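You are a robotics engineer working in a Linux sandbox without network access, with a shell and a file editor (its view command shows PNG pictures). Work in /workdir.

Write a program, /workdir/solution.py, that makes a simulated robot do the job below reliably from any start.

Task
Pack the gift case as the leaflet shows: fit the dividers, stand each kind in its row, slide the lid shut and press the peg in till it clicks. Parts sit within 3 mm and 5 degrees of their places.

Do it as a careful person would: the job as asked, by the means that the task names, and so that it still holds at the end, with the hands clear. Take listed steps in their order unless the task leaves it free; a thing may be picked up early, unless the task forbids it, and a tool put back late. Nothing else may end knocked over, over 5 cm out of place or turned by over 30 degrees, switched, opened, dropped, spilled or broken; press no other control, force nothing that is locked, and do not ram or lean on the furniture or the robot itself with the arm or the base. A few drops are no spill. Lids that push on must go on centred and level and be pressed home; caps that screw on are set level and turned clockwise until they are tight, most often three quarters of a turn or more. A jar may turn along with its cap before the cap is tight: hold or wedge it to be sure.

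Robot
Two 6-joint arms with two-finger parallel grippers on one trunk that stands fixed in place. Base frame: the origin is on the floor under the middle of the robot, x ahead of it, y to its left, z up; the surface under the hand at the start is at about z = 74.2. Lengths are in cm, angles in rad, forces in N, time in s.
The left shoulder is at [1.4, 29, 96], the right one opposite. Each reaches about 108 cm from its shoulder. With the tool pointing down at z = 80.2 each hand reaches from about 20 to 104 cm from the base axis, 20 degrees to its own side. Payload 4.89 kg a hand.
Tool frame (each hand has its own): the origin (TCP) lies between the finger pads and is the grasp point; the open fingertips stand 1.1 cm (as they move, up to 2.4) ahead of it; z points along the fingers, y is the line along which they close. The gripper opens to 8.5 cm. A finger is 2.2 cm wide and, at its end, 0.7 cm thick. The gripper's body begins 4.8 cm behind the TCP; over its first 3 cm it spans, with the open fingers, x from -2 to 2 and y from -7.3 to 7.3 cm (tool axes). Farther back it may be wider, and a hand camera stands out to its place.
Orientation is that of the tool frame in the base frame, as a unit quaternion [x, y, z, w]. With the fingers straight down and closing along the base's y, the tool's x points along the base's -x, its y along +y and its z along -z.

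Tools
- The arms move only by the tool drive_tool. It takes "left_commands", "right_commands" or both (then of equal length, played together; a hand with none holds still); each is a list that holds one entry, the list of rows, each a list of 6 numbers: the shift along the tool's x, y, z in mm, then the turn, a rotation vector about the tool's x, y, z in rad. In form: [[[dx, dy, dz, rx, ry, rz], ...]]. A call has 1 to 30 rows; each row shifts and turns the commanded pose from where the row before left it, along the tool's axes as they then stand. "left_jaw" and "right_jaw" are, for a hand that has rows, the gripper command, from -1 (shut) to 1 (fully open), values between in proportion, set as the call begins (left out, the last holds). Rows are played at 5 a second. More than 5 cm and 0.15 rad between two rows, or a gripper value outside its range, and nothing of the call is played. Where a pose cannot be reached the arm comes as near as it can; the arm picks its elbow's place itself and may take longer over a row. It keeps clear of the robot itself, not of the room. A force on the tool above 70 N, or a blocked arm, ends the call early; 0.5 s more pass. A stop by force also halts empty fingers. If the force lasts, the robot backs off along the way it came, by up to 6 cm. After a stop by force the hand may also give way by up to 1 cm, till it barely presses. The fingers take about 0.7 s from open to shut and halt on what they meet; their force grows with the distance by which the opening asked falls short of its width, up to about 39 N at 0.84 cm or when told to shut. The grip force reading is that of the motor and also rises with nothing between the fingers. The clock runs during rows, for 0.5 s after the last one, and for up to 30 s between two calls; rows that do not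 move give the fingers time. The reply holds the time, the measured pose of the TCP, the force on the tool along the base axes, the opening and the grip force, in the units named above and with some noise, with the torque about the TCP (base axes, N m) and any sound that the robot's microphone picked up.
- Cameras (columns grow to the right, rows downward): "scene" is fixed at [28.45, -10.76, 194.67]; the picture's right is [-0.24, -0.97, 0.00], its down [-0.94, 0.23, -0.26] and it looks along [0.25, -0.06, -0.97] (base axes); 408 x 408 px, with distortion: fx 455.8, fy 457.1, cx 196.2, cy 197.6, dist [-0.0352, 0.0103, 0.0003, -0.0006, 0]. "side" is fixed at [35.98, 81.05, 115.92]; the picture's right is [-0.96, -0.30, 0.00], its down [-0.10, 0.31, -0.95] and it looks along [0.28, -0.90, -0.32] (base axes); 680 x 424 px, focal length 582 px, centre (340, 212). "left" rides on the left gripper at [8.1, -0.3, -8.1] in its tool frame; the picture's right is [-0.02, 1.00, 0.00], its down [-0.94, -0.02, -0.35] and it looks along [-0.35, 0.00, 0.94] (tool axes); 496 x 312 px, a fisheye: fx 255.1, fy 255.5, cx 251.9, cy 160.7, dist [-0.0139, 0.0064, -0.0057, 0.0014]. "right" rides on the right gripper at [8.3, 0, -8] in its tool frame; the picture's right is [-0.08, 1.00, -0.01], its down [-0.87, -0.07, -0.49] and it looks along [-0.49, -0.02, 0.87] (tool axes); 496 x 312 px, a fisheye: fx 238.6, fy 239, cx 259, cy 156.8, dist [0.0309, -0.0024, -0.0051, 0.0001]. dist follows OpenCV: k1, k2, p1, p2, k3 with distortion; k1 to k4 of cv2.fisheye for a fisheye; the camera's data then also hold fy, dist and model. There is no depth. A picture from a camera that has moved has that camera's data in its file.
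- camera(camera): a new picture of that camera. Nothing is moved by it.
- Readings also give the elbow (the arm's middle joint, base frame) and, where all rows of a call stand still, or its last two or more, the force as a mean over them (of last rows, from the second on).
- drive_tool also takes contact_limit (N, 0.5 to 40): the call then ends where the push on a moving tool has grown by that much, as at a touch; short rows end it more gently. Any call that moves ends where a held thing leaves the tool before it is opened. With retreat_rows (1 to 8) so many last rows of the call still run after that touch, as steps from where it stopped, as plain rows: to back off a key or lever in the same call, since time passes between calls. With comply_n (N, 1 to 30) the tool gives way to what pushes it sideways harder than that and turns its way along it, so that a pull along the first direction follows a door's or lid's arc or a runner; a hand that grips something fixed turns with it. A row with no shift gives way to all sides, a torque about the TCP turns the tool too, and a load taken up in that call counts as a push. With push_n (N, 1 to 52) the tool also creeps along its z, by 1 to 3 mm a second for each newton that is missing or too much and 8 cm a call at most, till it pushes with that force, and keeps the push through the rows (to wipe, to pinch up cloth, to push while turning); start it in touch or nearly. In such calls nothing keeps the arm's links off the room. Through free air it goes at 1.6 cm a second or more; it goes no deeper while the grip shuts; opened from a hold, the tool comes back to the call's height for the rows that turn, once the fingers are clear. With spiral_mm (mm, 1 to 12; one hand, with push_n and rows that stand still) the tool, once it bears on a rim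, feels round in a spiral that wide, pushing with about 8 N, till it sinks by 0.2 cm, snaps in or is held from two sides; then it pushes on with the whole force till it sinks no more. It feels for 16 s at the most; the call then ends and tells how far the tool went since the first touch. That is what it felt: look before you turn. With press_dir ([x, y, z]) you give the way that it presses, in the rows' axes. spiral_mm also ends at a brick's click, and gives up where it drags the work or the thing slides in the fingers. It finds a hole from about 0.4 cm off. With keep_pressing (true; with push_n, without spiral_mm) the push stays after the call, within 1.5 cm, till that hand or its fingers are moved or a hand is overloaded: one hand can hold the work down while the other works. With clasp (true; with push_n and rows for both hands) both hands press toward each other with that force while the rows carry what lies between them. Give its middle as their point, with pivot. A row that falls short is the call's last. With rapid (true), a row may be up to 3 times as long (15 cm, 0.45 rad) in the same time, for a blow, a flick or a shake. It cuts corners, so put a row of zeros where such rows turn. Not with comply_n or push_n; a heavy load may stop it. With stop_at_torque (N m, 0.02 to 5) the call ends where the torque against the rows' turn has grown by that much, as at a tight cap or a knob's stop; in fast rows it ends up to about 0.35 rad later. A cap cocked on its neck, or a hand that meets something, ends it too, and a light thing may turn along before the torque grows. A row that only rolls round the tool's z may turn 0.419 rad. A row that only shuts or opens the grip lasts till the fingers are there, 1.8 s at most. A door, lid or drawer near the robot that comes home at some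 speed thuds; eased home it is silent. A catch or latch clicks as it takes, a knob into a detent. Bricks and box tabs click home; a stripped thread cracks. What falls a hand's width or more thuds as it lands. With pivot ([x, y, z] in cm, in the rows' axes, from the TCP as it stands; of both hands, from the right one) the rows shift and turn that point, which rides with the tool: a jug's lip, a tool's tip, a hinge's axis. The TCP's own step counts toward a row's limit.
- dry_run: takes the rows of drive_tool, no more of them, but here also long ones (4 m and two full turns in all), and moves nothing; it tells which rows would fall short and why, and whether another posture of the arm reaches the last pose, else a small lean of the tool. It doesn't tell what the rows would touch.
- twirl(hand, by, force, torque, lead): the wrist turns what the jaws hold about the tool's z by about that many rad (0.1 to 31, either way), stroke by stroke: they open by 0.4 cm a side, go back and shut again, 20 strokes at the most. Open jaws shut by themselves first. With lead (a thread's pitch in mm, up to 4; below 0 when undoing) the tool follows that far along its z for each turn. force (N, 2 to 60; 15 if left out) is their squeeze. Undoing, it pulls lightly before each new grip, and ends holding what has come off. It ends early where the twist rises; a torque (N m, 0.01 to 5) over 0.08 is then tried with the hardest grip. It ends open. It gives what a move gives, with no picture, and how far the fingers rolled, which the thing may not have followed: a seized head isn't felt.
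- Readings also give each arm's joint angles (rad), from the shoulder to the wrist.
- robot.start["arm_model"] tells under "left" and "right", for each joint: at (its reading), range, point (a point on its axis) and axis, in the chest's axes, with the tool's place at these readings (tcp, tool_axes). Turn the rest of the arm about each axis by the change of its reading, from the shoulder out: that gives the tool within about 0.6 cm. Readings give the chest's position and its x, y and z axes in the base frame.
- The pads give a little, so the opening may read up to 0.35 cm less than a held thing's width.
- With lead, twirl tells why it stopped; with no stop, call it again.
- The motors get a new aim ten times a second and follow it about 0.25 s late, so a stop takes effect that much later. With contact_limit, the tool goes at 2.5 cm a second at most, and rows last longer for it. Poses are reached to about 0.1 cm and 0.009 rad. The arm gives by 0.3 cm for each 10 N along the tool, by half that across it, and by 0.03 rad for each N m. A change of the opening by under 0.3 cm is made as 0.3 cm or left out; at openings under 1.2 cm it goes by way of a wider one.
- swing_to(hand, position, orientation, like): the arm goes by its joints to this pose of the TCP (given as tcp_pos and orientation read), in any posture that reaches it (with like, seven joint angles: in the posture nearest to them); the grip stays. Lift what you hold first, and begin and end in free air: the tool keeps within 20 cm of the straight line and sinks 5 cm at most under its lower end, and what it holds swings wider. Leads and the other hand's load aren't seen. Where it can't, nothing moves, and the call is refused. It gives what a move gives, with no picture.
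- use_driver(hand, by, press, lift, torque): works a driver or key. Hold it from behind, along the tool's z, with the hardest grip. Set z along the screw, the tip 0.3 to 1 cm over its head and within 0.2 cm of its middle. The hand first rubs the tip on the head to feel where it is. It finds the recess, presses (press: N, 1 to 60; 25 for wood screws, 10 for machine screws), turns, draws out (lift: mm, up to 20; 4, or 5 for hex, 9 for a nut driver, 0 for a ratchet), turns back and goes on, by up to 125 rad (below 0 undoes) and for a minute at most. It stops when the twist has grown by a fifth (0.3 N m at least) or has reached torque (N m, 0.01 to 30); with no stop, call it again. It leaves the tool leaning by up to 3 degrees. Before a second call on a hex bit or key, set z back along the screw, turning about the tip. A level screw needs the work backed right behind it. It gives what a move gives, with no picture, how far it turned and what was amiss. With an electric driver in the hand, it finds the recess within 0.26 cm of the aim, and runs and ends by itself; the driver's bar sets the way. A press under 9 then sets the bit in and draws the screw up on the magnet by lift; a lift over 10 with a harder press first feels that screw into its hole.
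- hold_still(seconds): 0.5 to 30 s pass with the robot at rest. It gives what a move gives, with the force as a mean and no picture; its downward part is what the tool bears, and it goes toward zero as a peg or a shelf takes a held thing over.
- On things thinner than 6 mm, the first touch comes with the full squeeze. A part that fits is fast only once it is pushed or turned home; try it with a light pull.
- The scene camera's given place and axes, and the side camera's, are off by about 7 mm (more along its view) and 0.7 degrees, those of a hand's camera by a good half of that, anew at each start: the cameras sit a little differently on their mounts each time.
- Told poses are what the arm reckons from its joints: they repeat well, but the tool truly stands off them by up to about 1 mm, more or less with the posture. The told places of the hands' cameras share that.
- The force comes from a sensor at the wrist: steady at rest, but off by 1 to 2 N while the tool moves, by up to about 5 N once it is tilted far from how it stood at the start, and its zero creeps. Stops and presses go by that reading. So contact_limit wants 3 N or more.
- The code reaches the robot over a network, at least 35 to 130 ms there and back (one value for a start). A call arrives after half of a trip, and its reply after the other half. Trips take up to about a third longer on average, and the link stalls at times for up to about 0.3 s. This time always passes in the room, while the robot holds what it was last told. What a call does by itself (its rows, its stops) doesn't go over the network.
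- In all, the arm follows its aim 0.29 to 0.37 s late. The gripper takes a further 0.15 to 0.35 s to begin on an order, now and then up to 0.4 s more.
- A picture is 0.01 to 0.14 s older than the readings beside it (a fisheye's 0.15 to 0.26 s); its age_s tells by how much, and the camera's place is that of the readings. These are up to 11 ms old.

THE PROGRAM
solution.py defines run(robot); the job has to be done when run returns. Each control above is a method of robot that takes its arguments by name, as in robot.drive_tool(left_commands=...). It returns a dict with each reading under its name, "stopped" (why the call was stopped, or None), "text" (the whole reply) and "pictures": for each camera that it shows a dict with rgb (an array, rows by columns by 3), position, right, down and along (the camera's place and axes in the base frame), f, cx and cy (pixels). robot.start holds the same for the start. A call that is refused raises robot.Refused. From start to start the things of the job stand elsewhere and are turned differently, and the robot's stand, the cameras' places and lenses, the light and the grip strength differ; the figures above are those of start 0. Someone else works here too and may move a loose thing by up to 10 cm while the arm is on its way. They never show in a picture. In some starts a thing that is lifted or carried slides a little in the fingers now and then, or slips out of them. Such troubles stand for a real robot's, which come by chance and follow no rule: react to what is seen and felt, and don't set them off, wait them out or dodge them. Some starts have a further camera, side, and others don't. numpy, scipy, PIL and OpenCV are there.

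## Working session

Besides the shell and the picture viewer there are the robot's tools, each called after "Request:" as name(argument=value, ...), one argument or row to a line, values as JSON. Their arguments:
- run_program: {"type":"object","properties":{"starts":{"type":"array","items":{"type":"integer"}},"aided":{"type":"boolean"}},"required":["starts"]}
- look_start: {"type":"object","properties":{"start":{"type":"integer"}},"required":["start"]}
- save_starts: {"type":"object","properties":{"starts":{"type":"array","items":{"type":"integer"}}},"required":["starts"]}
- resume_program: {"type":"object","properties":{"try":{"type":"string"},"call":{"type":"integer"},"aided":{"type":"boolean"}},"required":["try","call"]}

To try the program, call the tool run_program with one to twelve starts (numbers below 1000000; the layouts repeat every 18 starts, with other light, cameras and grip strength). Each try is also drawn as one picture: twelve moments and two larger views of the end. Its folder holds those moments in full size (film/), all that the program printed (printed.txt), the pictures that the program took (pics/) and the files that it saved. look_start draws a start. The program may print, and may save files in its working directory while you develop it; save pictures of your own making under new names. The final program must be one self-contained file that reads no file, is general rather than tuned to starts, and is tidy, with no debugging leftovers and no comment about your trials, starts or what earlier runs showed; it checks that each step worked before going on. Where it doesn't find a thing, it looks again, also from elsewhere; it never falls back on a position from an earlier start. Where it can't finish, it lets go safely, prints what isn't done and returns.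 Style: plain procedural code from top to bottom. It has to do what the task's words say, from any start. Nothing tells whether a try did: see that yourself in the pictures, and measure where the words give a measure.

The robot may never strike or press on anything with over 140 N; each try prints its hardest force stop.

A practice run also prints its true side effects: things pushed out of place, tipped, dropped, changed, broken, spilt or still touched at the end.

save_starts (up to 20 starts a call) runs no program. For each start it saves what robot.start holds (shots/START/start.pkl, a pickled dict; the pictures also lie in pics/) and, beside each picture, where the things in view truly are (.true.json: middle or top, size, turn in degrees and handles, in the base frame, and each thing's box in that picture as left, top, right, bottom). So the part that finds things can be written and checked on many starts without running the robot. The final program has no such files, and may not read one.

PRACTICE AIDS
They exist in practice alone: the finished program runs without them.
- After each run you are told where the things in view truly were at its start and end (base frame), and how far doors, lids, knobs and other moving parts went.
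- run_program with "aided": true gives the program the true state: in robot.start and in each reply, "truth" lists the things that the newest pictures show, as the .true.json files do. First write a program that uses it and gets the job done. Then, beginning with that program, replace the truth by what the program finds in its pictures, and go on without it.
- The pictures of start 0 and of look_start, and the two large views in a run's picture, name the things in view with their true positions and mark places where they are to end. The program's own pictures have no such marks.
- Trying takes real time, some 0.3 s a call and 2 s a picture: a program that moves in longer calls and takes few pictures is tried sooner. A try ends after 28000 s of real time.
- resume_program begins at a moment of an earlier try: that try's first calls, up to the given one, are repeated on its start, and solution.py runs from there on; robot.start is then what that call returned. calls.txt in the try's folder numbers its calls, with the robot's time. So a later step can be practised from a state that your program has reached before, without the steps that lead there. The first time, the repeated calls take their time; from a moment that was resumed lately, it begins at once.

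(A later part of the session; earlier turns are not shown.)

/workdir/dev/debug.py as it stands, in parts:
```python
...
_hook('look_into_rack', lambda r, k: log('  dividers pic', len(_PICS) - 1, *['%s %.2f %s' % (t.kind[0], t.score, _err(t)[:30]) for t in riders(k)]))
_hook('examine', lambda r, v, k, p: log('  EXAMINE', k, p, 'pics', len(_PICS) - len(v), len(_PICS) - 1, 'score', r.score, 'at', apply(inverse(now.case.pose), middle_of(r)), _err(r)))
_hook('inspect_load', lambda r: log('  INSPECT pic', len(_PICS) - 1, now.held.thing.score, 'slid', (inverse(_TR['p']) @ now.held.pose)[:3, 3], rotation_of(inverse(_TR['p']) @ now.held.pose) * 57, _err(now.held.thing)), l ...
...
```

Request:
run_program(
  starts=[380,383,384,385,386,387,388,389,390,391,392,393],
  aided=true,
)

```text
start 380: the program ran to its end; ended at 1203 s after 651 calls; force stops 0; side effects: none; picture: runs/032_start380/film.png
truly, at the start (base frame, cm): pine gift case middle [74.2, -7.0, 78.8], turned -90.0 degrees; long divider middle [76.2, 23.9, 76.3], turned 63.0 degrees; short divider middle [82.4, 20.8, 76.3], turned 63.0 degrees; long divider middle [79.3, 22.4, 76.3], turned 63.0 degrees; short divider middle [85.4, 19.2, 76.3], turned 63.0 degrees; small oil bottle middle [68.7, 23.7, 77.5], turned 39.0 degrees; small oil bottle middle [58.2, 27.2, 77.5], turned 169.0 degrees; small oil bottle middle [51.5, -20.1, 77.5], turned -19.0 degrees; small honey jar middle [54.9, -49.7, 77.2], turned -15.0 degrees; small honey jar middle [81.4, 38.9, 77.2], turned -136.0 degrees; small honey jar middle [51.5, -10.2, 77.2], turned 46.0 degrees; round paprika tin middle [64.4, 10.5, 77.2], turned -127.0 degrees; round paprika tin middle [57.9, 4.1, 77.2], turned -92.0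 degrees; round paprika tin middle [47.0, -34.0, 77.2], turned -112.0 degrees; sliding lid middle [79.6, -39.8, 74.6], turned 51.0 degrees; red locking peg middle [61.5, -30.7, 74.1], turned 152.0 degrees
truly, at the end (base frame, cm): pine gift case middle [74.3, -6.9, 78.8], turned -90.0 degrees; long divider middle [77.5, -6.5, 76.5], turned 90.0 degrees; short divider middle [74.2, -2.9, 76.5], turned 1.0 degrees; long divider middle [71.0, -6.5, 76.5], turned 90.0 degrees; short divider middle [74.3, -10.0, 76.5], turned 0.0 degrees; small oil bottle middle [80.7, -6.5, 78.3], turned 24.0 degrees; small oil bottle middle [80.8, -13.7, 78.3], turned 89.0 degrees; small oil bottle middle [80.8, 0.6, 78.3], turned 11.0 degrees; small honey jar middle [74.4, -13.8, 78.0], turned 46.0 degrees; small honey jar middle [74.3, -6.4, 78.0], turned -135.0 degrees; small honey jar middle [74.2, 0.6, 78.0], turned -18.0 degrees; round paprika tin middle [67.7, -6.5, 78.0], turned -77.0 degrees; round paprika tin middle [67.7, -13.7, 78.0], turned -21.0 degrees; round paprika tin middle [67.7, 0.7, 78.0], turned -152.0 degrees; sliding lid middle [74.2, -7.4, 84.3], turned -90.0 degrees; red locking peg middle [56.5, -20.0, 74.1], turned -150.0 degrees
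              ~~~~~^^^^^^^^^^^^
TypeError: <lambda>() takes 4 positional arguments but 5 were given

start 383: the program ran to its end; ended at 1044 s after 551 calls; force stops 0; side effects: none; picture: runs/032_start383/film.png
truly, at the start (base frame, cm): pine gift case middle [78.3, -13.9, 80.2], turned 175.0 degrees; long divider middle [82.2, 17.5, 77.9], turned 89.0 degrees; short divider middle [88.7, 17.4, 77.9], turned 89.0 degrees; long divider middle [85.5, 17.5, 77.9], turned 89.0 degrees; short divider middle [91.9, 17.4, 77.9], turned 89.0 degrees; small oil bottle middle [73.7, 3.6, 78.9], turned -134.0 degrees; small oil bottle middle [74.3, 17.6, 78.9], turned 49.0 degrees; small oil bottle middle [57.8, -49.1, 78.9], turned -11.0 degrees; small honey jar middle [61.1, -33.9, 78.7], turned -149.0 degrees; small honey jar middle [54.3, -31.1, 78.7], turned 173.0 degrees; small honey jar middle [75.6, 28.9, 78.7], turned 45.0 degrees; round paprika tin middle [102.6, 5.6, 78.7], turned -180.0 degrees; round paprika tin middle [60.9, -2.1, 78.7], turned -37.0 degrees; round paprika tin middle [58.6, -22.5, 78.7], turned -97.0 degrees; sliding lid middle [88.8, -41.4, 76.3], turned 2.0 degrees; red locking peg middle [68.3, -40.0, 75.8], turned -105.0 degrees
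truly, at the end (base frame, cm): pine gift case middle [78.3, -13.9, 80.2], turned 175.0 degrees; long divider middle [78.9, -10.9, 78.1], turned 175.0 degrees; short divider middle [82.0, -14.3, 78.1], turned 85.0 degrees; long divider middle [78.3, -17.0, 78.1], turned 175.0 degrees; short divider middle [75.2, -13.7, 78.1], turned 85.0 degrees; small oil bottle middle [71.4, -19.4, 79.7], turned -39.0 degrees; small oil bottle middle [78.2, -20.1, 79.7], turned 94.0 degrees; small oil bottle middle [84.9, -20.6, 79.7], turned -66.0 degrees; small honey jar middle [72.0, -13.3, 79.5], turned -149.0 degrees; small honey jar middle [85.4, -14.4, 79.5], turned 175.0 degrees; small honey jar middle [78.6, -13.9, 79.5], turned 25.0 degrees; round paprika tin middle [79.1, -7.8, 79.5], turned -94.0 degrees; round paprika tin middle [72.4, -7.1, 79.5], turned -92.0 degrees; round paprika tin middle [85.8, -8.3, 79.5], turned -51.0 degrees; sliding lid middle [77.7, -13.9, 85.4], turned 175.0 degrees; red locking peg middle [67.8, -13.0, 84.5], turned -175.0 degrees

start 384: the program ran to its end; ended at 1077 s after 572 calls; force stops 0; side effects: none; picture: runs/032_start384/film.png
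truly, at the start (base frame, cm): pine gift case middle [74.1, -5.0, 79.4], turned -97.0 degrees; long divider middle [76.6, 21.9, 77.0], turned 68.0 degrees; short divider middle [82.9, 19.4, 77.0], turned 68.0 degrees; long divider middle [79.7, 20.7, 77.0], turned 68.0 degrees; short divider middle [86.1, 18.2, 77.0], turned 68.0 degrees; small oil bottle middle [53.2, -17.1, 78.1], turned 135.0 degrees; small oil bottle middle [58.6, 23.4, 78.1], turned -142.0 degrees; small oil bottle middle [58.9, -47.4, 78.1], turned -151.0 degrees; small honey jar middle [54.2, 3.5, 77.8], turned -13.0 degrees; small honey jar middle [54.2, -9.8, 77.8], turned 13.0 degrees; small honey jar middle [57.4, -29.7, 77.8], turned 29.0 degrees; round paprika tin middle [67.1, 21.8, 77.8], turned -125.0 degrees; round paprika tin middle [62.6, 11.7, 77.8], turned 108.0 degrees; round paprika tin middle [68.1, 36.0, 77.8], turned 152.0 degrees; sliding lid middle [89.0, -34.6, 75.3], turned 178.0 degrees; red locking peg middle [71.8, -34.6, 74.8], turned -21.0 degrees
truly, at the end (base frame, cm): pine gift case middle [74.2, -5.0, 79.4], turned -97.0 degrees; long divider middle [71.0, -4.3, 77.2], turned 83.0 degrees; short divider middle [74.7, -1.2, 77.2], turned -7.0 degrees; long divider middle [77.5, -5.1, 77.2], turned 83.0 degrees; short divider middle [73.7, -8.3, 77.2], turned -7.0 degrees; small oil bottle middle [81.6, 1.5, 78.9], turned 158.0 degrees; small oil bottle middle [80.6, -5.4, 78.9], turned -149.0 degrees; small oil bottle middle [79.8, -12.5, 78.9], turned 147.0 degrees; small honey jar middle [74.2, -4.7, 78.6], turned -15.0 degrees; small honey jar middle [73.3, -11.7, 78.6], turned 13.0 degrees; small honey jar middle [75.1, 2.4, 78.6], turned 102.0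 degrees; round paprika tin middle [67.7, -3.8, 78.6], turned -132.0 degrees; round paprika tin middle [66.8, -11.0, 78.6], turned -179.0 degrees; round paprika tin middle [68.6, 3.3, 78.6], turned 106.0 degrees; sliding lid middle [74.2, -5.5, 84.9], turned -97.0 degrees; red locking peg middle [72.8, -16.0, 83.9], turned -126.0 degrees

start 385: the program ran to its end; ended at 1059 s after 559 calls; force stops 0; side effects: none; picture: runs/032_start385/film.png
truly, at the start (base frame, cm): pine gift case middle [77.0, -13.4, 79.4], turned -75.0 degrees; long divider middle [84.3, 18.1, 76.9], turned 63.0 degrees; short divider middle [90.5, 15.0, 76.9], turned 63.0 degrees; long divider middle [87.4, 16.5, 76.9], turned 63.0 degrees; short divider middle [93.6, 13.4, 76.9], turned 63.0 degrees; small oil bottle middle [70.7, 20.7, 78.1], turned -109.0 degrees; small oil bottle middle [54.5, -30.4, 78.1], turned 2.0 degrees; small oil bottle middle [57.1, -5.1, 78.1], turned -149.0 degrees; small honey jar middle [61.4, 24.7, 77.8], turned 179.0 degrees; small honey jar middle [65.0, -29.6, 77.8], turned -18.0 degrees; small honey jar middle [56.4, 5.9, 77.8], turned 172.0 degrees; round paprika tin middle [71.3, 8.6, 77.8], turned -125.0 degrees; round paprika tin middle [56.8, -51.3, 77.8], turned -111.0 degrees; round paprika tin middle [58.7, 13.5, 77.8], turned -97.0 degrees; sliding lid middle [81.9, -46.5, 75.2], turned -91.0 degrees; red locking peg middle [66.4, -40.8, 74.7], turned -103.0 degrees
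truly, at the end (base frame, cm): pine gift case middle [77.0, -13.4, 79.4], turned -75.0 degrees; long divider middle [73.8, -14.0, 77.1], turned -75.0 degrees; short divider middle [76.1, -9.7, 77.1], turned 15.0 degrees; long divider middle [80.2, -12.4, 77.1], turned 105.0 degrees; short divider middle [77.9, -16.7, 77.1], turned 14.0 degrees; small oil bottle middle [83.3, -11.5, 78.9], turned -109.0 degrees; small oil bottle middle [81.5, -4.5, 78.9], turned 47.0 degrees; small oil bottle middle [85.3, -18.5, 78.9], turned 136.0 degrees; small honey jar middle [76.9, -13.1, 78.6], turned 177.0 degrees; small honey jar middle [75.0, -6.2, 78.6], turned 56.0 degrees; small honey jar middle [78.9, -20.2, 78.6], turned 161.0 degrees; round paprika tin middle [70.5, -14.8, 78.6], turned -170.0 degrees; round paprika tin middle [72.2, -21.9, 78.6], turned -51.0 degrees; round paprika tin middle [68.6, -7.8, 78.6], turned -123.0 degrees; sliding lid middle [77.2, -14.0, 85.0], turned -75.0 degrees; red locking peg middle [79.8, -24.4, 84.0], turned -84.0 degrees

start 386: the program ran to its end; ended at 1029 s after 539 calls; force stops 0; side effects: none; picture: runs/032_start386/film.png
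truly, at the start (base frame, cm): pine gift case middle [67.1, 0.6, 78.8], turned -99.0 degrees; long divider middle [72.5, 28.5, 76.5], turned 82.0 degrees; short divider middle [78.8, 27.6, 76.5], turned 82.0 degrees; long divider middle [75.7, 28.0, 76.5], turned 82.0 degrees; short divider middle [82.0, 27.1, 76.5], turned 82.0 degrees; small oil bottle middle [51.0, 27.3, 77.6], turned 9.0 degrees; small oil bottle middle [50.8, 3.6, 77.6], turned -24.0 degrees; small oil bottle middle [57.5, 41.2, 77.6], turned -11.0 degrees; small honey jar middle [48.3, -20.2, 77.3], turned -140.0 degrees; small honey jar middle [58.9, 18.4, 77.3], turned 104.0 degrees; small honey jar middle [59.4, 30.8, 77.3], turned 155.0 degrees; round paprika tin middle [42.8, -36.2, 77.3], turned -147.0 degrees; round paprika tin middle [85.9, 5.7, 77.3], turned 4.0 degrees; round paprika tin middle [46.3, -27.5, 77.3], turned -175.0 degrees; sliding lid middle [75.0, -41.2, 74.9], turned -63.0 degrees; red locking peg middle [53.2, -31.2, 74.5], turned -9.0 degrees
truly, at the end (base frame, cm): pine gift case middle [67.1, 0.7, 78.8], turned -99.0 degrees; long divider middle [64.1, 1.4, 76.7], turned 81.0 degrees; short divider middle [67.7, 4.2, 76.7], turned -9.0 degrees; long divider middle [70.1, 0.5, 76.7], turned 81.0 degrees; short divider middle [66.6, -2.3, 76.7], turned -9.0 degrees; small oil bottle middle [74.1, 6.5, 78.3], turned 50.0 degrees; small oil bottle middle [72.2, -6.5, 78.3], turned -78.0 degrees; small oil bottle middle [73.3, -0.1, 78.3], turned -15.0 degrees; small honey jar middle [68.2, 7.5, 78.1], turned -78.0 degrees; small honey jar middle [66.2, -5.5, 78.1], turned 100.0 degrees; small honey jar middle [67.3, 0.8, 78.1], turned 147.0 degrees; round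 paprika tin middle [62.3, 8.5, 78.1], turned 163.0 degrees; round paprika tin middle [61.2, 1.8, 78.1], turned -4.0 degrees; round paprika tin middle [60.1, -4.9, 78.1], turned -99.0 degrees; sliding lid middle [67.1, 0.1, 83.9], turned -99.0 degrees; red locking peg middle [65.6, -9.6, 83.0], turned -105.0 degrees

start 387: the program ran to its end; ended at 1029 s after 521 calls; force stops 0; side effects: none; picture: runs/032_start387/film.png
truly, at the start (base frame, cm): pine gift case middle [89.4, 7.5, 80.1], turned 15.0 degrees; long divider middle [88.8, 38.1, 77.6], turned 75.0 degrees; short divider middle [95.3, 36.4, 77.6], turned 75.0 degrees; long divider middle [92.1, 37.2, 77.6], turned 75.0 degrees; short divider middle [98.5, 35.5, 77.6], turned 75.0 degrees; small oil bottle middle [71.2, -33.5, 78.7], turned 22.0 degrees; small oil bottle middle [81.2, -13.0, 78.7], turned -121.0 degrees; small oil bottle middle [73.7, -18.0, 78.7], turned -101.0 degrees; small honey jar middle [73.7, -9.5, 78.5], turned -52.0 degrees; small honey jar middle [76.6, 39.4, 78.5], turned -1.0 degrees; small honey jar middle [67.2, 27.1, 78.5], turned -173.0 degrees; round paprika tin middle [63.1, 38.8, 78.5], turned -115.0 degrees; round paprika tin middle [68.7, 2.0, 78.5], turned -121.0 degrees; round paprika tin middle [73.6, 54.0, 78.5], turned 153.0 degrees; sliding lid middle [104.8, -26.1, 76.0], turned -30.0 degrees; red locking peg middle [85.2, -25.0, 75.5], turned -66.0 degrees
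truly, at the end (base frame, cm): pine gift case middle [76.9, 7.8, 80.1], turned 94.0 degrees; long divider middle [80.1, 7.8, 77.8], turned 95.0 degrees; short divider middle [77.2, 4.0, 77.8], turned 4.0 degrees; long divider middle [73.8, 7.3, 77.8], turned 94.0 degrees; short divider middle [76.7, 11.1, 77.8], turned -176.0 degrees; small oil bottle middle [71.1, 0.0, 79.5], turned 62.0 degrees; small oil bottle middle [70.4, 7.1, 79.5], turned -157.0 degrees; small oil bottle middle [70.0, 13.9, 79.5], turned -92.0 degrees; small honey jar middle [77.0, 7.4, 79.3], turned -48.0 degrees; small honey jar middle [76.4, 14.4, 79.3], turned -2.0 degrees; small honey jar middle [77.5, 0.6, 79.3], turned 111.0 degrees; round paprika tin middle [83.8, 1.1, 79.3], turned -101.0 degrees; round paprika tin middle [67.5, -22.5, 78.5], turned -121.0 degrees; round paprika tin middle [78.1, 36.0, 78.5], turned -167.0 degrees; sliding lid middle [104.8, -26.1, 76.0], turned -30.0 degrees; red locking peg middle [85.2, -25.0, 75.5], turned -66.0 degrees
              ~~~~~^^^^^^^^^^^^
TypeError: <lambda>() takes 4 positional arguments but 5 were given

start 388: the program ran to its end; ended at 878 s after 500 calls; force stops 0; side effects: none; picture: runs/032_start388/film.png
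truly, at the start (base frame, cm): pine gift case middle [67.3, -41.1, 78.7], turned -126.0 degrees; long divider middle [80.4, -14.1, 76.4], turned 39.0 degrees; short divider middle [84.5, -19.1, 76.4], turned 39.0 degrees; long divider middle [82.4, -16.6, 76.4], turned 39.0 degrees; short divider middle [86.5, -21.7, 76.4], turned 39.0 degrees; small oil bottle middle [29.6, -64.0, 77.5], turned 29.0 degrees; small oil bottle middle [92.7, -40.9, 77.5], turned 38.0 degrees; small oil bottle middle [46.3, -40.3, 77.5], turned -128.0 degrees; small honey jar middle [47.8, -53.9, 77.2], turned -154.0 degrees; small honey jar middle [101.0, -33.5, 77.2], turned 135.0 degrees; small honey jar middle [72.2, -7.4, 77.2], turned 56.0 degrees; round paprika tin middle [52.0, -31.4, 77.2], turned 105.0 degrees; round paprika tin middle [104.6, -18.6, 77.2], turned 27.0 degrees; round paprika tin middle [83.4, 7.8, 77.2], turned -135.0 degrees; sliding lid middle [62.9, -74.6, 74.8], turned 145.0 degrees; red locking peg middle [44.2, -46.7, 74.3], turned -4.0 degrees
truly, at the end (base frame, cm): pine gift case middle [67.3, -41.1, 78.7], turned -126.0 degrees; long divider middle [65.0, -39.0, 76.6], turned 54.0 degrees; short divider middle [69.5, -38.1, 76.6], turned -36.0 degrees; long divider middle [70.0, -42.6, 76.6], turned 54.0 degrees; short divider middle [65.4, -43.5, 76.6], turned -36.0 degrees; small oil bottle middle [68.5, -49.9, 78.2], turned -52.0 degrees; small oil bottle middle [72.6, -44.6, 78.2], turned 67.0 degrees; small oil bottle middle [76.4, -39.1, 78.2], turned -124.0 degrees; small honey jar middle [71.4, -35.5, 78.0], turned -71.0 degrees; small honey jar middle [67.6, -41.0, 78.0], turned 134.0 degrees; small honey jar middle [63.5, -46.3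, 78.0], turned 54.0 degrees; round paprika tin middle [66.5, -31.7, 78.0], turned 23.0 degrees; round paprika tin middle [62.3, -37.1, 78.0], turned 131.0 degrees; round paprika tin middle [58.5, -42.6, 78.0], turned -25.0 degrees; sliding lid middle [62.8, -74.5, 74.8], turned 144.0 degrees; red locking peg middle [44.2, -46.7, 74.3], turned -4.0 degrees
              ~~~~~^^^^^^^^^^^^
TypeError: <lambda>() takes 4 positional arguments but 5 were given

start 389: the program ran to its end; ended at 1181 s after 622 calls; force stops 0; side effects: none; picture: runs/032_start389/film.png
truly, at the start (base frame, cm): pine gift case middle [69.0, 1.1, 79.8], turned -80.0 degrees; long divider middle [72.4, 34.0, 77.4], turned 88.0 degrees; short divider middle [79.2, 33.7, 77.4], turned 88.0 degrees; long divider middle [75.8, 33.8, 77.4], turned -92.0 degrees; short divider middle [82.5, 33.6, 77.4], turned 88.0 degrees; small oil bottle middle [51.3, 14.4, 78.4], turned 35.0 degrees; small oil bottle middle [51.2, 40.4, 78.4], turned -84.0 degrees; small oil bottle middle [59.8, -31.8, 78.4], turned -160.0 degrees; small honey jar middle [84.1, 14.6, 78.2], turned -18.0 degrees; small honey jar middle [71.9, -42.8, 78.2], turned 39.0 degrees; small honey jar middle [55.0, 26.8, 78.2], turned 60.0 degrees; round paprika tin middle [64.3, 19.3, 78.2], turned 37.0 degrees; round paprika tin middle [54.7, -15.6, 78.2], turned 123.0 degrees; round paprika tin middle [57.9, -23.8, 78.2], turned -135.0 degrees; sliding lid middle [99.8, -22.4, 75.7], turned -73.0 degrees; red locking peg middle [68.1, -18.3, 75.2], turned -33.0 degrees
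truly, at the end (base frame, cm): pine gift case middle [69.1, 1.2, 79.8], turned -80.0 degrees; long divider middle [65.9, 0.9, 77.6], turned 100.0 degrees; short divider middle [68.4, 4.9, 77.6], turned 10.0 degrees; long divider middle [72.3, 2.0, 77.6], turned -80.0 degrees; short divider middle [69.7, -2.0, 77.6], turned 10.0 degrees; small oil bottle middle [75.4, 2.7, 79.2], turned 35.0 degrees; small oil bottle middle [74.1, 9.6, 79.2], turned -54.0 degrees; small oil bottle middle [76.6, -4.4, 79.2], turned 175.0 degrees; small honey jar middle [69.1, 1.4, 79.0], turned -18.0 degrees; small honey jar middle [70.4, -5.5, 79.0], turned -16.0 degrees; small honey jar middle [67.8, 8.4, 79.0], turned -9.0 degrees; round paprika tin middle [62.6, 0.4, 79.0], turned 92.0 degrees; round paprika tin middle [63.9, -6.6, 79.0], turned -171.0 degrees; round paprika tin middle [61.4, 7.3, 79.0], turned -165.0 degrees; sliding lid middle [69.2, 0.6, 85.2], turned -80.0 degrees; red locking peg middle [71.0, -9.7, 84.2], turned -71.0 degrees

start 390: the program ran to its end; ended at 731 s after 414 calls; force stops 0; side effects: none; picture: runs/032_start390/film.png
truly, at the start (base frame, cm): pine gift case middle [80.5, 8.2, 80.1], turned 111.0 degrees; long divider middle [65.1, 42.1, 77.6], turned 94.0 degrees; short divider middle [72.0, 42.6, 77.6], turned 94.0 degrees; long divider middle [68.5, 42.4, 77.6], turned 94.0 degrees; short divider middle [75.4, 42.9, 77.6], turned 94.0 degrees; small oil bottle middle [50.1, 33.7, 78.7], turned 54.0 degrees; small oil bottle middle [61.3, 22.1, 78.7], turned 15.0 degrees; small oil bottle middle [57.0, 38.8, 78.7], turned 32.0 degrees; small honey jar middle [62.7, 4.9, 78.5], turned -63.0 degrees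; small honey jar middle [47.2, 47.9, 78.5], turned -39.0 degrees; small honey jar middle [53.8, 12.7, 78.5], turned 13.0 degrees; round paprika tin middle [69.6, -8.4, 78.5], turned 4.0 degrees; round paprika tin middle [58.1, -0.3, 78.5], turned 165.0 degrees; round paprika tin middle [68.2, -34.7, 78.5], turned 104.0 degrees; sliding lid middle [95.8, -22.3, 75.9], turned -94.0 degrees; red locking peg middle [76.5, -11.1, 75.4], turned -147.0 degrees
truly, at the end (base frame, cm): pine gift case middle [80.5, 8.2, 80.1], turned 111.0 degrees; long divider middle [83.7, 9.1, 77.8], turned 111.0 degrees; short divider middle [82.0, 4.6, 77.8], turned 21.0 degrees; long divider middle [77.6, 6.7, 77.8], turned 111.0 degrees; short divider middle [79.4, 11.3, 77.8], turned 21.0 degrees; small oil bottle middle [77.0, -1.3, 79.5], turned 76.0 degrees; small oil bottle middle [74.4, 5.5, 79.5], turned 32.0 degrees; small oil bottle middle [71.8, 12.3, 79.5], turned 8.0 degrees; small honey jar middle [62.7, 4.9, 78.5], turned -63.0 degrees; small honey jar middle [83.3, 1.4, 79.3], turned -96.0 degrees; small honey jar middle [53.8, 12.7, 78.5], turned 13.0 degrees; round paprika tin middle [69.6, -8.4, 78.5], turned 4.0 degrees; round paprika tin middle [58.1, -0.3, 78.5], turned 165.0 degrees; round paprika tin middle [68.2, -34.7, 78.5], turned 104.0 degrees; sliding lid middle [95.8, -22.3, 75.9], turned -94.0 degrees; red locking peg middle [76.5, -11.1, 75.4], turned -147.0 degrees
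              ~~~~~^^^^^^^^^^^^
TypeError: <lambda>() takes 4 positional arguments but 5 were given

start 391: the program did not end by itself; ended at 90 s after 66 calls; force stops 0; side effects: none; picture: runs/032_start391/film.png
truly, at the start (base frame, cm): pine gift case middle [79.8, -11.6, 79.6], turned -114.0 degrees; long divider middle [86.8, 14.8, 76.9], turned 67.0 degrees; short divider middle [93.5, 11.9, 76.9], turned 67.0 degrees; long divider middle [90.1, 13.4, 76.9], turned 67.0 degrees; short divider middle [96.9, 10.5, 76.9], turned 67.0 degrees; small oil bottle middle [60.2, -44.2, 78.1], turned 75.0 degrees; small oil bottle middle [59.7, -18.6, 78.1], turned 82.0 degrees; small oil bottle middle [100.0, -14.9, 78.1], turned -57.0 degrees; small honey jar middle [59.2, -35.8, 77.8], turned -75.0 degrees; small honey jar middle [98.7, -30.0, 77.8], turned -110.0 degrees; small honey jar middle [67.2, -26.5, 77.8], turned 96.0 degrees; round paprika tin middle [76.1, 11.5, 77.8], turned -14.0 degrees; round paprika tin middle [76.8, 20.6, 77.8], turned -124.0 degrees; round paprika tin middle [79.1, 34.8, 77.8], turned -158.0 degrees; sliding lid middle [90.0, -50.6, 75.1], turned -131.0 degrees; red locking peg middle [59.5, -56.8, 74.6], turned 140.0 degrees
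truly, at the end (base frame, cm): pine gift case middle [79.8, -11.6, 79.6], turned -114.0 degrees; long divider middle [86.8, 14.8, 76.9], turned 67.0 degrees; short divider middle [93.5, 11.9, 76.9], turned 67.0 degrees; long divider middle [90.1, 13.4, 76.9], turned 67.0 degrees; short divider middle [96.9, 10.5, 76.9], turned 67.0 degrees; small oil bottle middle [60.2, -44.2, 78.1], turned 75.0 degrees; small oil bottle middle [59.7, -18.6, 78.1], turned 82.0 degrees; small oil bottle middle [100.0, -14.9, 78.1], turned -57.0 degrees; small honey jar middle [59.2, -35.8, 77.8], turned -75.0 degrees; small honey jar middle [98.7, -30.0, 77.8], turned -110.0 degrees; small honey jar middle [67.2, -26.5, 77.8], turned 96.0 degrees; round paprika tin middle [76.1, 11.5, 77.8], turned -14.0 degrees; round paprika tin middle [76.8, 20.6, 77.8], turned -124.0 degrees; round paprika tin middle [79.1, 34.8, 77.8], turned -158.0 degrees; sliding lid middle [90.0, -50.6, 75.1], turned -131.0 degrees; red locking peg middle [59.5, -56.8, 74.6], turned 140.0 degrees

start 392: the program ran to its end; ended at 479 s after 269 calls; force stops 0; side effects: none; picture: runs/032_start392/film.png
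truly, at the start (base frame, cm): pine gift case middle [64.7, 5.8, 79.0], turned -108.0 degrees; long divider middle [72.2, 32.6, 76.5], turned 63.0 degrees; short divider middle [78.3, 29.5, 76.5], turned 63.0 degrees; long divider middle [75.2, 31.1, 76.5], turned 63.0 degrees; short divider middle [81.3, 28.0, 76.5], turned 63.0 degrees; small oil bottle middle [47.5, 3.3, 77.6], turned 173.0 degrees; small oil bottle middle [47.7, -32.0, 77.6], turned 130.0 degrees; small oil bottle middle [57.8, -15.4, 77.6], turned 35.0 degrees; small honey jar middle [60.3, 32.0, 77.4], turned -120.0 degrees; small honey jar middle [53.7, -25.5, 77.4], turned -21.0 degrees; small honey jar middle [50.7, 25.0, 77.4], turned -42.0 degrees; round paprika tin middle [61.1, 25.4, 77.4], turned 78.0 degrees; round paprika tin middle [82.1, 5.2, 77.4], turned -145.0 degrees; round paprika tin middle [49.9, 34.1, 77.4], turned -96.0 degrees; sliding lid middle [82.4, -27.2, 74.8], turned 98.0 degrees; red locking peg middle [67.9, -31.6, 74.3], turned -20.0 degrees
truly, at the end (base frame, cm): pine gift case middle [64.8, 5.8, 79.0], turned -108.0 degrees; long divider middle [61.8, 7.0, 76.7], turned 72.0 degrees; short divider middle [66.0, 9.4, 76.7], turned -18.0 degrees; long divider middle [68.0, 5.0, 76.7], turned 72.0 degrees; short divider middle [63.7, 2.6, 76.7], turned -18.0 degrees; small oil bottle middle [47.5, 3.3, 77.6], turned 173.0 degrees; small oil bottle middle [48.0, -32.2, 77.6], turned 131.0 degrees; small oil bottle middle [57.8, -15.4, 77.6], turned 35.0 degrees; small honey jar middle [60.3, 32.0, 77.4], turned -120.0 degrees; small honey jar middle [53.7, -25.5, 77.4], turned -21.0 degrees; small honey jar middle [50.7, 25.0, 77.4], turned -42.0 degrees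; round paprika tin middle [61.1, 25.4, 77.4], turned 78.0 degrees; round paprika tin middle [82.1, 5.2, 77.4], turned -145.0 degrees; round paprika tin middle [49.9, 34.1, 77.4], turned -96.0 degrees; sliding lid middle [82.4, -27.2, 74.8], turned 98.0 degrees; red locking peg middle [67.9, -31.6, 74.3], turned -20.0 degrees
              ~~~~~^^^^^^^^^^^^
TypeError: <lambda>() takes 4 positional arguments but 5 were given

start 393: the program ran to its end; ended at 1354 s after 670 calls; force stops 0; side effects: none; picture: runs/032_start393/film.png
truly, at the start (base frame, cm): pine gift case middle [83.3, -14.7, 79.6], turned -3.0 degrees; long divider middle [87.5, 10.0, 77.1], turned 71.0 degrees; short divider middle [94.1, 7.7, 77.1], turned 71.0 degrees; long divider middle [90.8, 8.9, 77.1], turned 71.0 degrees; short divider middle [97.4, 6.5, 77.1], turned 71.0 degrees; small oil bottle middle [91.3, 27.9, 78.2], turned -97.0 degrees; small oil bottle middle [62.6, -12.4, 78.2], turned -130.0 degrees; small oil bottle middle [68.6, -33.1, 78.2], turned 150.0 degrees; small honey jar middle [66.3, 15.4, 77.9], turned -85.0 degrees; small honey jar middle [58.0, -23.2, 77.9], turned -39.0 degrees; small honey jar middle [75.5, 3.8, 77.9], turned 62.0 degrees; round paprika tin middle [63.1, -41.7, 77.9], turned 22.0 degrees; round paprika tin middle [64.1, 0.2, 77.9], turned -117.0 degrees; round paprika tin middle [59.3, -54.2, 77.9], turned 141.0 degrees; sliding lid middle [84.7, -50.8, 75.3], turned -169.0 degrees; red locking peg middle [59.4, -34.1, 74.8], turned 151.0 degrees
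truly, at the end (base frame, cm): pine gift case middle [75.6, -12.3, 79.6], turned -60.0 degrees; long divider middle [72.6, -13.7, 77.3], turned -60.0 degrees; short divider middle [73.6, -8.8, 77.3], turned 30.0 degrees; long divider middle [78.3, -10.3, 77.3], turned -60.0 degrees; short divider middle [77.3, -15.2, 77.3], turned 30.0 degrees; small oil bottle middle [81.2, -8.6, 79.0], turned -92.0 degrees; small oil bottle middle [84.8, -15.0, 79.0], turned -177.0 degrees; small oil bottle middle [77.3, -2.2, 79.0], turned 167.0 degrees; small honey jar middle [75.4, -11.9, 78.8], turned -84.0 degrees; small honey jar middle [71.7, -5.7, 78.8], turned -87.0 degrees; small honey jar middle [79.1, -18.3, 78.8], turned 63.0 degrees; round paprika tin middle [73.3, -21.7, 78.8], turned 112.0 degrees; round paprika tin middle [69.6, -15.3, 78.8], turned 159.0 degrees; round paprika tin middle [66.0, -9.1, 78.8], turned 167.0 degrees; sliding lid middle [75.9, -12.7, 85.2], turned -60.0 degrees; red locking peg middle [81.4, -22.1, 84.2], turned -67.0 degrees
```

```bash
cd /workdir && sed -i "s/_hook('examine', lambda r, v, k, p:/_hook('examine', lambda r, v, k, p, *a:/" dev/debug.py; ls runs/032_start391; cat runs/032_start391/printed.txt | tail -5; tail -4 runs/032_start391/log.txt | cut -c1-500; tail -3 runs/032_start391/calls.txt | cut -c1-200; grep -h END runs/032_*/log.txt runs/023_start301/log.txt; for s in 380 383 384 385 386 387 388 389 390 392 393; do echo == $s $(grep -c "load pic" runs/032_start$s/log.txt); grep -E "TROUBLE|STOP|HUNT|EXAMINE|ASTRAY" runs/032_start$s/log.txt | cut -c1-170 | head -12; done; free -m; dmesg 2>/dev/null | tail -3
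```

```text
calls.txt
film
film.png
log.txt
pics
printed.txt
solution.py
  11.3 survey pic 1 case(81,-12|2.2) lid(92,-50|3.8) leaf(107,13|2.7) rack(93,12|2.1) long(98,10|10.7) long(94,11|10.7) long(91,13|10.7) long(88,14|10.7) jar(61,-36|3.4) jar(69,-26|3.4) tin(80,35|3.1) tin(78,21|3.0) bloc(70,-46|3.0) jar(100,-30|2.9) bott(61,-19|2.9) tin(77,12|2.9) bott(62,-44|2.7) bott(101,-15|2.1) peg(61,-59|3.2) clut(122,-72|7.7) missing []
64 89.0 s drive_tool
65 90.1 s hold_still
66 90.2 s camera
1203.4 END cpu 165.11 MB 387
1044.4 END cpu 167.59 MB 412
1077.0 END cpu 150.41 MB 392
1058.8 END cpu 137.88 MB 387
1029.3 END cpu 130.46 MB 394
1028.4 END cpu 235.53 MB 391
 877.9 END cpu 116.58 MB 400
1180.7 END cpu 147.45 MB 383
 730.6 END cpu 114.06 MB 388
 478.8 END cpu 79.93 MB 397
1354.2 END cpu 199.54 MB 387
1213.4 END cpu 154.51 MB 426
== 380 10
 486.3 PLACED bottle 0.34 ASTRAY bottle
1015.9 !! TROUBLE the lid does not slide (pic 89)
1124.5    STOP stopped in row 12 (right hand): the held thing left the tool; the commanded pose is now th [ 0.2 -1.7  0.1] [ 56.09 -18.12  79.26]
1129.5 !! TROUBLE the right hand was held up on its way (pic 99)
1138.0 HUNT peg [ 55.02 -17.55  98.42]
1170.0   EXAMINE peg [ 55.02 -17.55  77.16] pics 102 106 score 1.82 at [ 13.35 -17.74   1.01] err [0.06 0.06 0.07] tilt 95.8/92
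== 383 1
 493.7 !! TROUBLE the jar is not where it was (pic 51)
== 384 1
 565.8 PLACED jar 0.25 ASTRAY jar
== 385 1
 410.9 PLACED bottle 0.21 ASTRAY bottle
== 386 1
 908.8 !! TROUBLE no hand can take the peg to its place (pic 79)
== 387 0
 943.3    STOP stopped in row 8 (left hand): the held thing left the tool; the commanded pose is now the  [-0.8 -0.7 -0.7] [78.74 29.54 97.32]
 945.6 !! TROUBLE the left hand was held up on its way (pic 74)
 953.9 HUNT tin [79.48 29.87 96.99]
 988.2   EXAMINE tin [79.48 29.87 78.59] pics 77 81 score 1.98 at [28.31 -3.21  3.88] err [-0.03 -0.01 -0.02] tilt 0.0/0
== 388 0
 802.5    STOP stopped in row 3 (right hand): the held thing left the tool; the commanded pose is now the [-0.6  0.3 -0.4] [ 62.88 -74.64  80.19]
 805.3 !! TROUBLE the lid has slipped out of the fingers (pic 74)
 805.3    STOP stopped in row 1 (right hand): the held thing left the tool; the commanded pose is now the [-0.5  0.3 -1. ] [ 62.86 -74.64  81.28]
 814.7 HUNT lid [ 62.86 -74.6   78.05]
 842.7   EXAMINE lid [ 62.86 -74.6   77.42] pics 77 80 score 2.54 at [29.96 16.03  1.34] err [ 0.01 -0.07 -0.05] yaw 0.4 tilt 0.0/0
== 389 10
 970.5 !! TROUBLE the lid does not slide (pic 86)
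== 390 0
 342.7 !! TROUBLE the short divider has slipped out of the fingers (pic 35)
 342.7    STOP stopped in row 1 (left hand): the held thing left the tool; the commanded pose is now the  [-0.7  0.  -0.3] [75.61 41.89 83.86]
 627.2 PLACED jar 0.22 ASTRAY jar
 644.4    STOP stopped in row 5 (left hand): the held thing left the tool; the commanded pose is now the  [ 0.  -0.1 -0.1] [83.28  1.51 89.32]
 647.0 !! TROUBLE the jar has slipped out of the fingers (pic 63)
 655.9 HUNT jar [83.35  1.44 84.25]
 689.2   EXAMINE jar [83.35  1.44 78.59] pics 66 70 score 1.69 at [-7.02 -0.12  4.79] err [0.06 0.02 0.08] tilt 0.0/0
== 392 0
 402.5    STOP stopped in row 3 (right hand): the held thing left the tool; the commanded pose is now the [-0.3  0.  -0.6] [ 47.21 -32.01  86.02]
 404.9 !! TROUBLE the bottle has slipped out of the fingers (pic 39)
 413.8 HUNT bottle [ 47.67 -31.99  80.91]
 444.0   EXAMINE bottle [ 47.67 -31.99  77.34] pics 42 45 score 1.69 at [41.62 -3.91  4.23] err [-0.04  0.03 -0.03] tilt 0.0/0
== 393 1
1017.3 PLACED tin 0.20 ASTRAY tin
               total        used        free      shared  buff/cache   available
Mem:            3984         337        3680          13         183        3647
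Swap:              0           0           0
```

```bash
cd /workdir; cat dev/src/50_find.py; ls runs/032_start391/pics runs/021_start301/pics | tr '\n' ' '; tail -4 runs/021_start301/calls.txt; tail -3 runs/021_start301/log.txt | cut -c1-200; grep -n camera runs/023_start301/calls.txt | head -16 | tr '\n' ' '
```

```text
# ---------------------------------------------------------------- finding things

# How many there are of each kind, and the score from which a sighting counts.
WANTED = {"lid": (1, 2.6), "leaflet": (1, 2.0), "rack": (1, 0.8), "block": (1, 1.9),
          "bottle": (3, 1.95), "jar": (3, 2.0), "tin": (3, 2.0), "peg": (1, 2.45)}


def all_of(*kinds):
    return [thing for thing in now.things if thing.kind in kinds]


def loose(kind):
    return [thing for thing in all_of(kind) if thing.astray or not thing.packed]


def sightings(view, kind):
    """Candidates for a kind of thing on the free parts of the table."""
    size = SHAPES[kind].size
    step = 1.3 if size > 8 else 0.5
    places = grid(np.arange(15, 135, step), np.arange(-110, 90, step), [now.table])
    places = places[(inside_table(places) > -4) & (room_at(places, now.things) > 0.2)]
    rest = resting_pose(kind)
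    yaws = {"leaflet": np.arange(-1.3, 1.3, 0.12), "rack": np.arange(0, 3.1, np.pi / 18)}.get(kind, np.arange(0, 6.2, np.pi / 18))
    yaws = yaws if kind not in TURNED else yaws[::2] if tilt_of(rest) else [0]
    return search(view, kind, places, [turn(z=yaw) @ rest for yaw in yaws], 1.2 * step + 0.2, 12)


def note_table(cells):
    """The table's outline: its front edge is where the bare top sets in most sharply. A wall runs along its right end."""
    marks, steps = np.arange(0, 90, 0.5), []
    for angle in np.arange(-0.9, 0.9, 0.005):
        counts = np.searchsorted(np.sort(cells @ [np.cos(angle), np.sin(angle)]), marks)
        rise = counts[8:] - 2 * counts[4:-4] + counts[:-8]
        steps.append((rise.max(), np.cos(angle), np.sin(angle), marks[4 + rise.argmax()]))
    _, x, y, front = max(steps)
    cells = cells[cells @ [x, y] > front]
    now.table_edges = ConvexHull(cells).equations
    now.wall = np.array([y, -x, np.percentile(cells @ [y, -x], 99.9)])


def map_table(view):
    """Finds the table's outline. Returns a plan of cells and which of them show something other than bare table."""
    cells = grid(np.arange(5, 165, 0.5), np.arange(-130, 110, 0.5), [now.table]).reshape(320, 480, 3)
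    pixels, eye = project(view, cells), camera_pose(view)[:3, 3]
    seen, rays = in_picture(view, pixels), unit(cells - eye)
    for hand in HANDS:
        arm = posture(hand, tool(hand))
        for point in outline([tool(hand)[:3, 3], arm.wrist, arm.knuckle, arm.forearm_end, arm.elbow], False, 6)[:, :3]:
            seen &= (rays @ (point - eye)) ** 2 < length(point - eye) ** 2 - 10 ** 2
    bare = cv2.medianBlur(np.uint8(sample(view.tints["table"], pixels) > 0.6), 5)
    _, labels, stats, _ = cv2.connectedComponentsWithStats(cv2.morphologyEx(bare * seen, cv2.MORPH_OPEN, np.ones((5, 5))))
    top = (labels > 0) & (stats[labels, cv2.CC_STAT_AREA] > 400) & np.isin(labels, labels[length(cells - now.case.pose[:3, 3]) < 28])
    note_table(cells[top][:, :2])
    return cells, seen & (bare == 0) & (sample(view.tints["shade"], pixels) < 0.5) & (inside_table(cells) > 1)


def note_clutter(view, cells, covered):
    """Whatever else stands on the table is an obstacle; the wider it is, the taller it is taken to be."""
    odd = np.uint8(covered & (sample(unexplained(view), project(view, cells)) > 0))
    count, labels = cv2.connectedComponents(cv2.morphologyEx(odd, cv2.MORPH_OPEN, np.ones((3, 3))))
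    for label in range(1, count):
        blob = cells[labels == label]
        width = 0.5 * np.sqrt(len(blob))
        if room_at(blob, now.things).max() > 2.5 and 2 < width < 18:
            middle, size, angle = cv2.minAreaRect(np.float32(blob[:, :2]))
            corners = cv2.boxPoints(((0, 0), np.add(size, 0.5) / now.scale, angle))
            form = shape([loft(*[np.c_[corners, np.full(4, z)] for z in (0, max(4.2, 2 * width - 5.5))], 0.02 * width ** 2)])
            now.things.append(new_thing("clutter", shift(*middle, now.table), form))


def admit(candidates):
    """Takes in the good sightings of things that are still missing."""
    for thing in sorted(candidates, key=lambda thing: -thing.score):
        count, needed = WANTED[thing.kind]
        if thing.score > needed and len(all_of(thing.kind)) < count and room_at(middle_of(thing), now.things) > 0.8:
            now.things.append(thing)
            if thing.kind == "rack":
                now.things += [new_thing("long divider", thing.pose @ spot(0, y, RACK_FLOOR)) for y in RACK_SLOTS]
            # A block that agrees poorly with its shape stands on its side, and is taller.
            if thing.kind == "block" and thing.score < 2.65:
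                thing.shape = shape([loft(circle(3.0, 0), circle(3.0, 4.2))])


def missing():
    return [kind for kind in WANTED if len(all_of(kind)) < WANTED[kind][0]]


def scene_views():
    """Pictures from the scene camera: with the arms parked, then with the arms drawn together to show what they hid."""
    park(*HANDS)
    yield take("scene")
    for hand in HANDS:
        travel(hand, shift(4, -17 * SIDE[hand]) @ now.aim[hand])
    yield take("scene")


def survey():
    """Takes stock of the table with the scene camera."""
    for look, view in enumerate(scene_views()):
        now.things = [thing for thing in now.things if look and thing.kind != "clutter" or thing.packed or thing.astray
                      or thing.kind in ("case", "rack", *DIVIDER_END) or now.held and now.held.thing is thing]
        cells, covered = map_table(view)
        for kinds in (["lid"], ["leaflet"], ["rack"], [*ROWS, "block"], ["peg"]):
            admit([thing for kind in kinds if kind in missing() for thing in sightings(view, kind)
                   if sum(ghost.kind == kind and length(middle_of(ghost) - middle_of(thing)) < 1.5 for ghost in now.ruled_out) < 2])
        note_clutter(view, cells, covered)
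        if not missing():
            break


def find_case():
    """The case as the scene camera shows it, not yet sure of its size or of which end is open."""
    park(*HANDS)
    view, places = take("scene"), grid(np.arange(35, 125, 1.5), np.arange(-90, 70, 1.5), [now.table])
    attitudes, found = [turn(z=yaw) for yaw in np.arange(0, 3.1, np.pi / 18)], []
    for now.scale in (0.94, 1.0, 1.06):
        found += [(thing, now.scale) for thing in search(view, "case", places, attitudes, 2.1, 8)]
    if not found:
        raise Trouble("the case is not to be seen")
    now.case, now.scale = max(found, key=lambda pair: pair[0].score)
    now.things = [now.case]


def traced(view, pose, doubt=2.4):
    """A stand-in for the case that is fitted freely to one picture."""
    stand_in = new_thing("case", pose)
    match(view, stand_in, doubt, axes=STANDING)
    stand_in.score = match(view, stand_in, 2.4, axes=STANDING) + fit([view], stand_in, axes=range(6), spans=(4, 2.5, 1.5))
    return stand_in


def upright(pose):
    return shift(*pose[:3, 3]) @ turn(z=heading(pose))


def calibrate():
    """Looks at the case from many sides: that gives its pose and size, and how each camera sits on its mount."""
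    case = now.case
    top = points_of(case.pose, [0, 0, RIM])[0]
    stands = [(19, 0, 0, 0), (17, 0, 0, -12), (17, 0, 0, 12), (13, 1.4, -0.2, 0), (16, 0, 0.6, 0), (9, 0, 0, 0), (13, -1.4, -0.2, 0)]
    views = [view for hand in HANDS for stand in stands if (view := look_at(hand, top, *stand))]
    if len(views) < 4:
        raise Trouble("the case is out of reach")
    ways_round = [[traced(view, case.pose @ turn(z=quarter * np.pi / 2), 4.5) for view in views[::len(views) // 3 + 1]]
                  for quarter in range(4)]
    likeliest = max(ways_round, key=lambda stand_ins: sum(stand_in.score for stand_in in stand_ins))
    case.pose = upright(max(likeliest, key=lambda stand_in: stand_in.score).pose)
    solve([edge_hits(view, traced(view, case.pose), 1.5) for view in views], case, case.pose, STANDING, 4, HANDS, True)
    case.score = fit(views, case, axes=STANDING, spans=(4, 2.5, 1.5), cameras=HANDS, sizing=True)
    if case.score < 0.55:
        raise Trouble("the pictures of the case don't agree")
    # Each arm reckons its place a little differently: that bias is taken out of its readings.
    for hand in HANDS:
        own, stand_in = [view for view in views if view.camera == hand], new_thing("case", case.pose)
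        if len(own) > 3:
            fit(own, stand_in, axes=STANDING, cameras=[hand])
            now.bias[hand] = now.bias[hand] + (stand_in.pose - case.pose)[:3, 3]
            now.aim[hand] = tool(hand)
    now.table = case.pose[2, 3]
    park(*HANDS)
    view, stand_in = take("scene"), new_thing("case", case.pose)
    match(view, stand_in, 3.5)
    solve([edge_hits(view, stand_in, 2)], case, case.pose, (), 1, ["scene"])
    now.things = [case]
runs/021_start301/pics: 000_left.json 000_left.png 000_right.json 000_right.png 000_scene.json 000_scene.png 000_side.json 000_side.png 007_scene.json 007_scene.png 009_scene.json 009_scene.png 014_left.json 014_left.png 019_left.json 019_left.png 023_left.json 023_left.png 028_left.json 028_left.png 033_left.json 033_left.png 038_left.json 038_left.png 043_left.json 043_left.png 051_right.json 051_right.png 056_right.json 056_right.png 060_right.json 060_right.png 065_right.json 065_right.png 070_right.json 070_right.png 075_right.json 075_right.png 080_right.json 080_right.png  runs/032_start391/pics: 000_left.json 000_left.png 000_right.json 000_right.png 000_scene.json 000_scene.png 000_side.json 000_side.png 007_scene.json 007_scene.png 009_scene.json 009_scene.png 014_left.json 014_left.png 019_left.json 019_left.png 023_left.json 023_left.png 028_left.json 028_left.png 033_left.json 033_left.png 038_left.json 038_left.png 043_left.json 043_left.png 051_right.json 051_right.png 055_right.json 055_right.png 060_right.json 060_right.png 065_right.json 065_right.png 070_right.json 070_right.png 075_right.json 075_right.png 080_right.json 080_right.png 63 92.5 s drive_tool
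64 93.4 s drive_tool
65 94.6 s hold_still
66 94.7 s camera
  12.5 survey pic 1 case(79,-11|2.3) lid(89,-50|4.0) leaf(105,17|3.1) rack(91,12|2.3) long(96,10|10.7) long(93,12|10.7) long(89,13|10.7) long(86,15|10.7) jar(67,-26|3.2) jar(98,-30|3.2) jar(59,-35|3.2
6:6 7.6 s camera 8:8 11.5 s camera 12:12 23.5 s camera 16:16 27.3 s camera 20:20 31.7 s camera 24:24 37.0 s camera 28:28 42.9 s camera 32:32 47.1 s camera 36:36 52.3 s camera 42:42 65.0 s camera 46:46 68.8 s camera 50:50 73.2 s camera 54:54 78.4 s camera 58:58 83.8 s camera 62:62 88.1 s camera 66:66 93.3 s camera 
```

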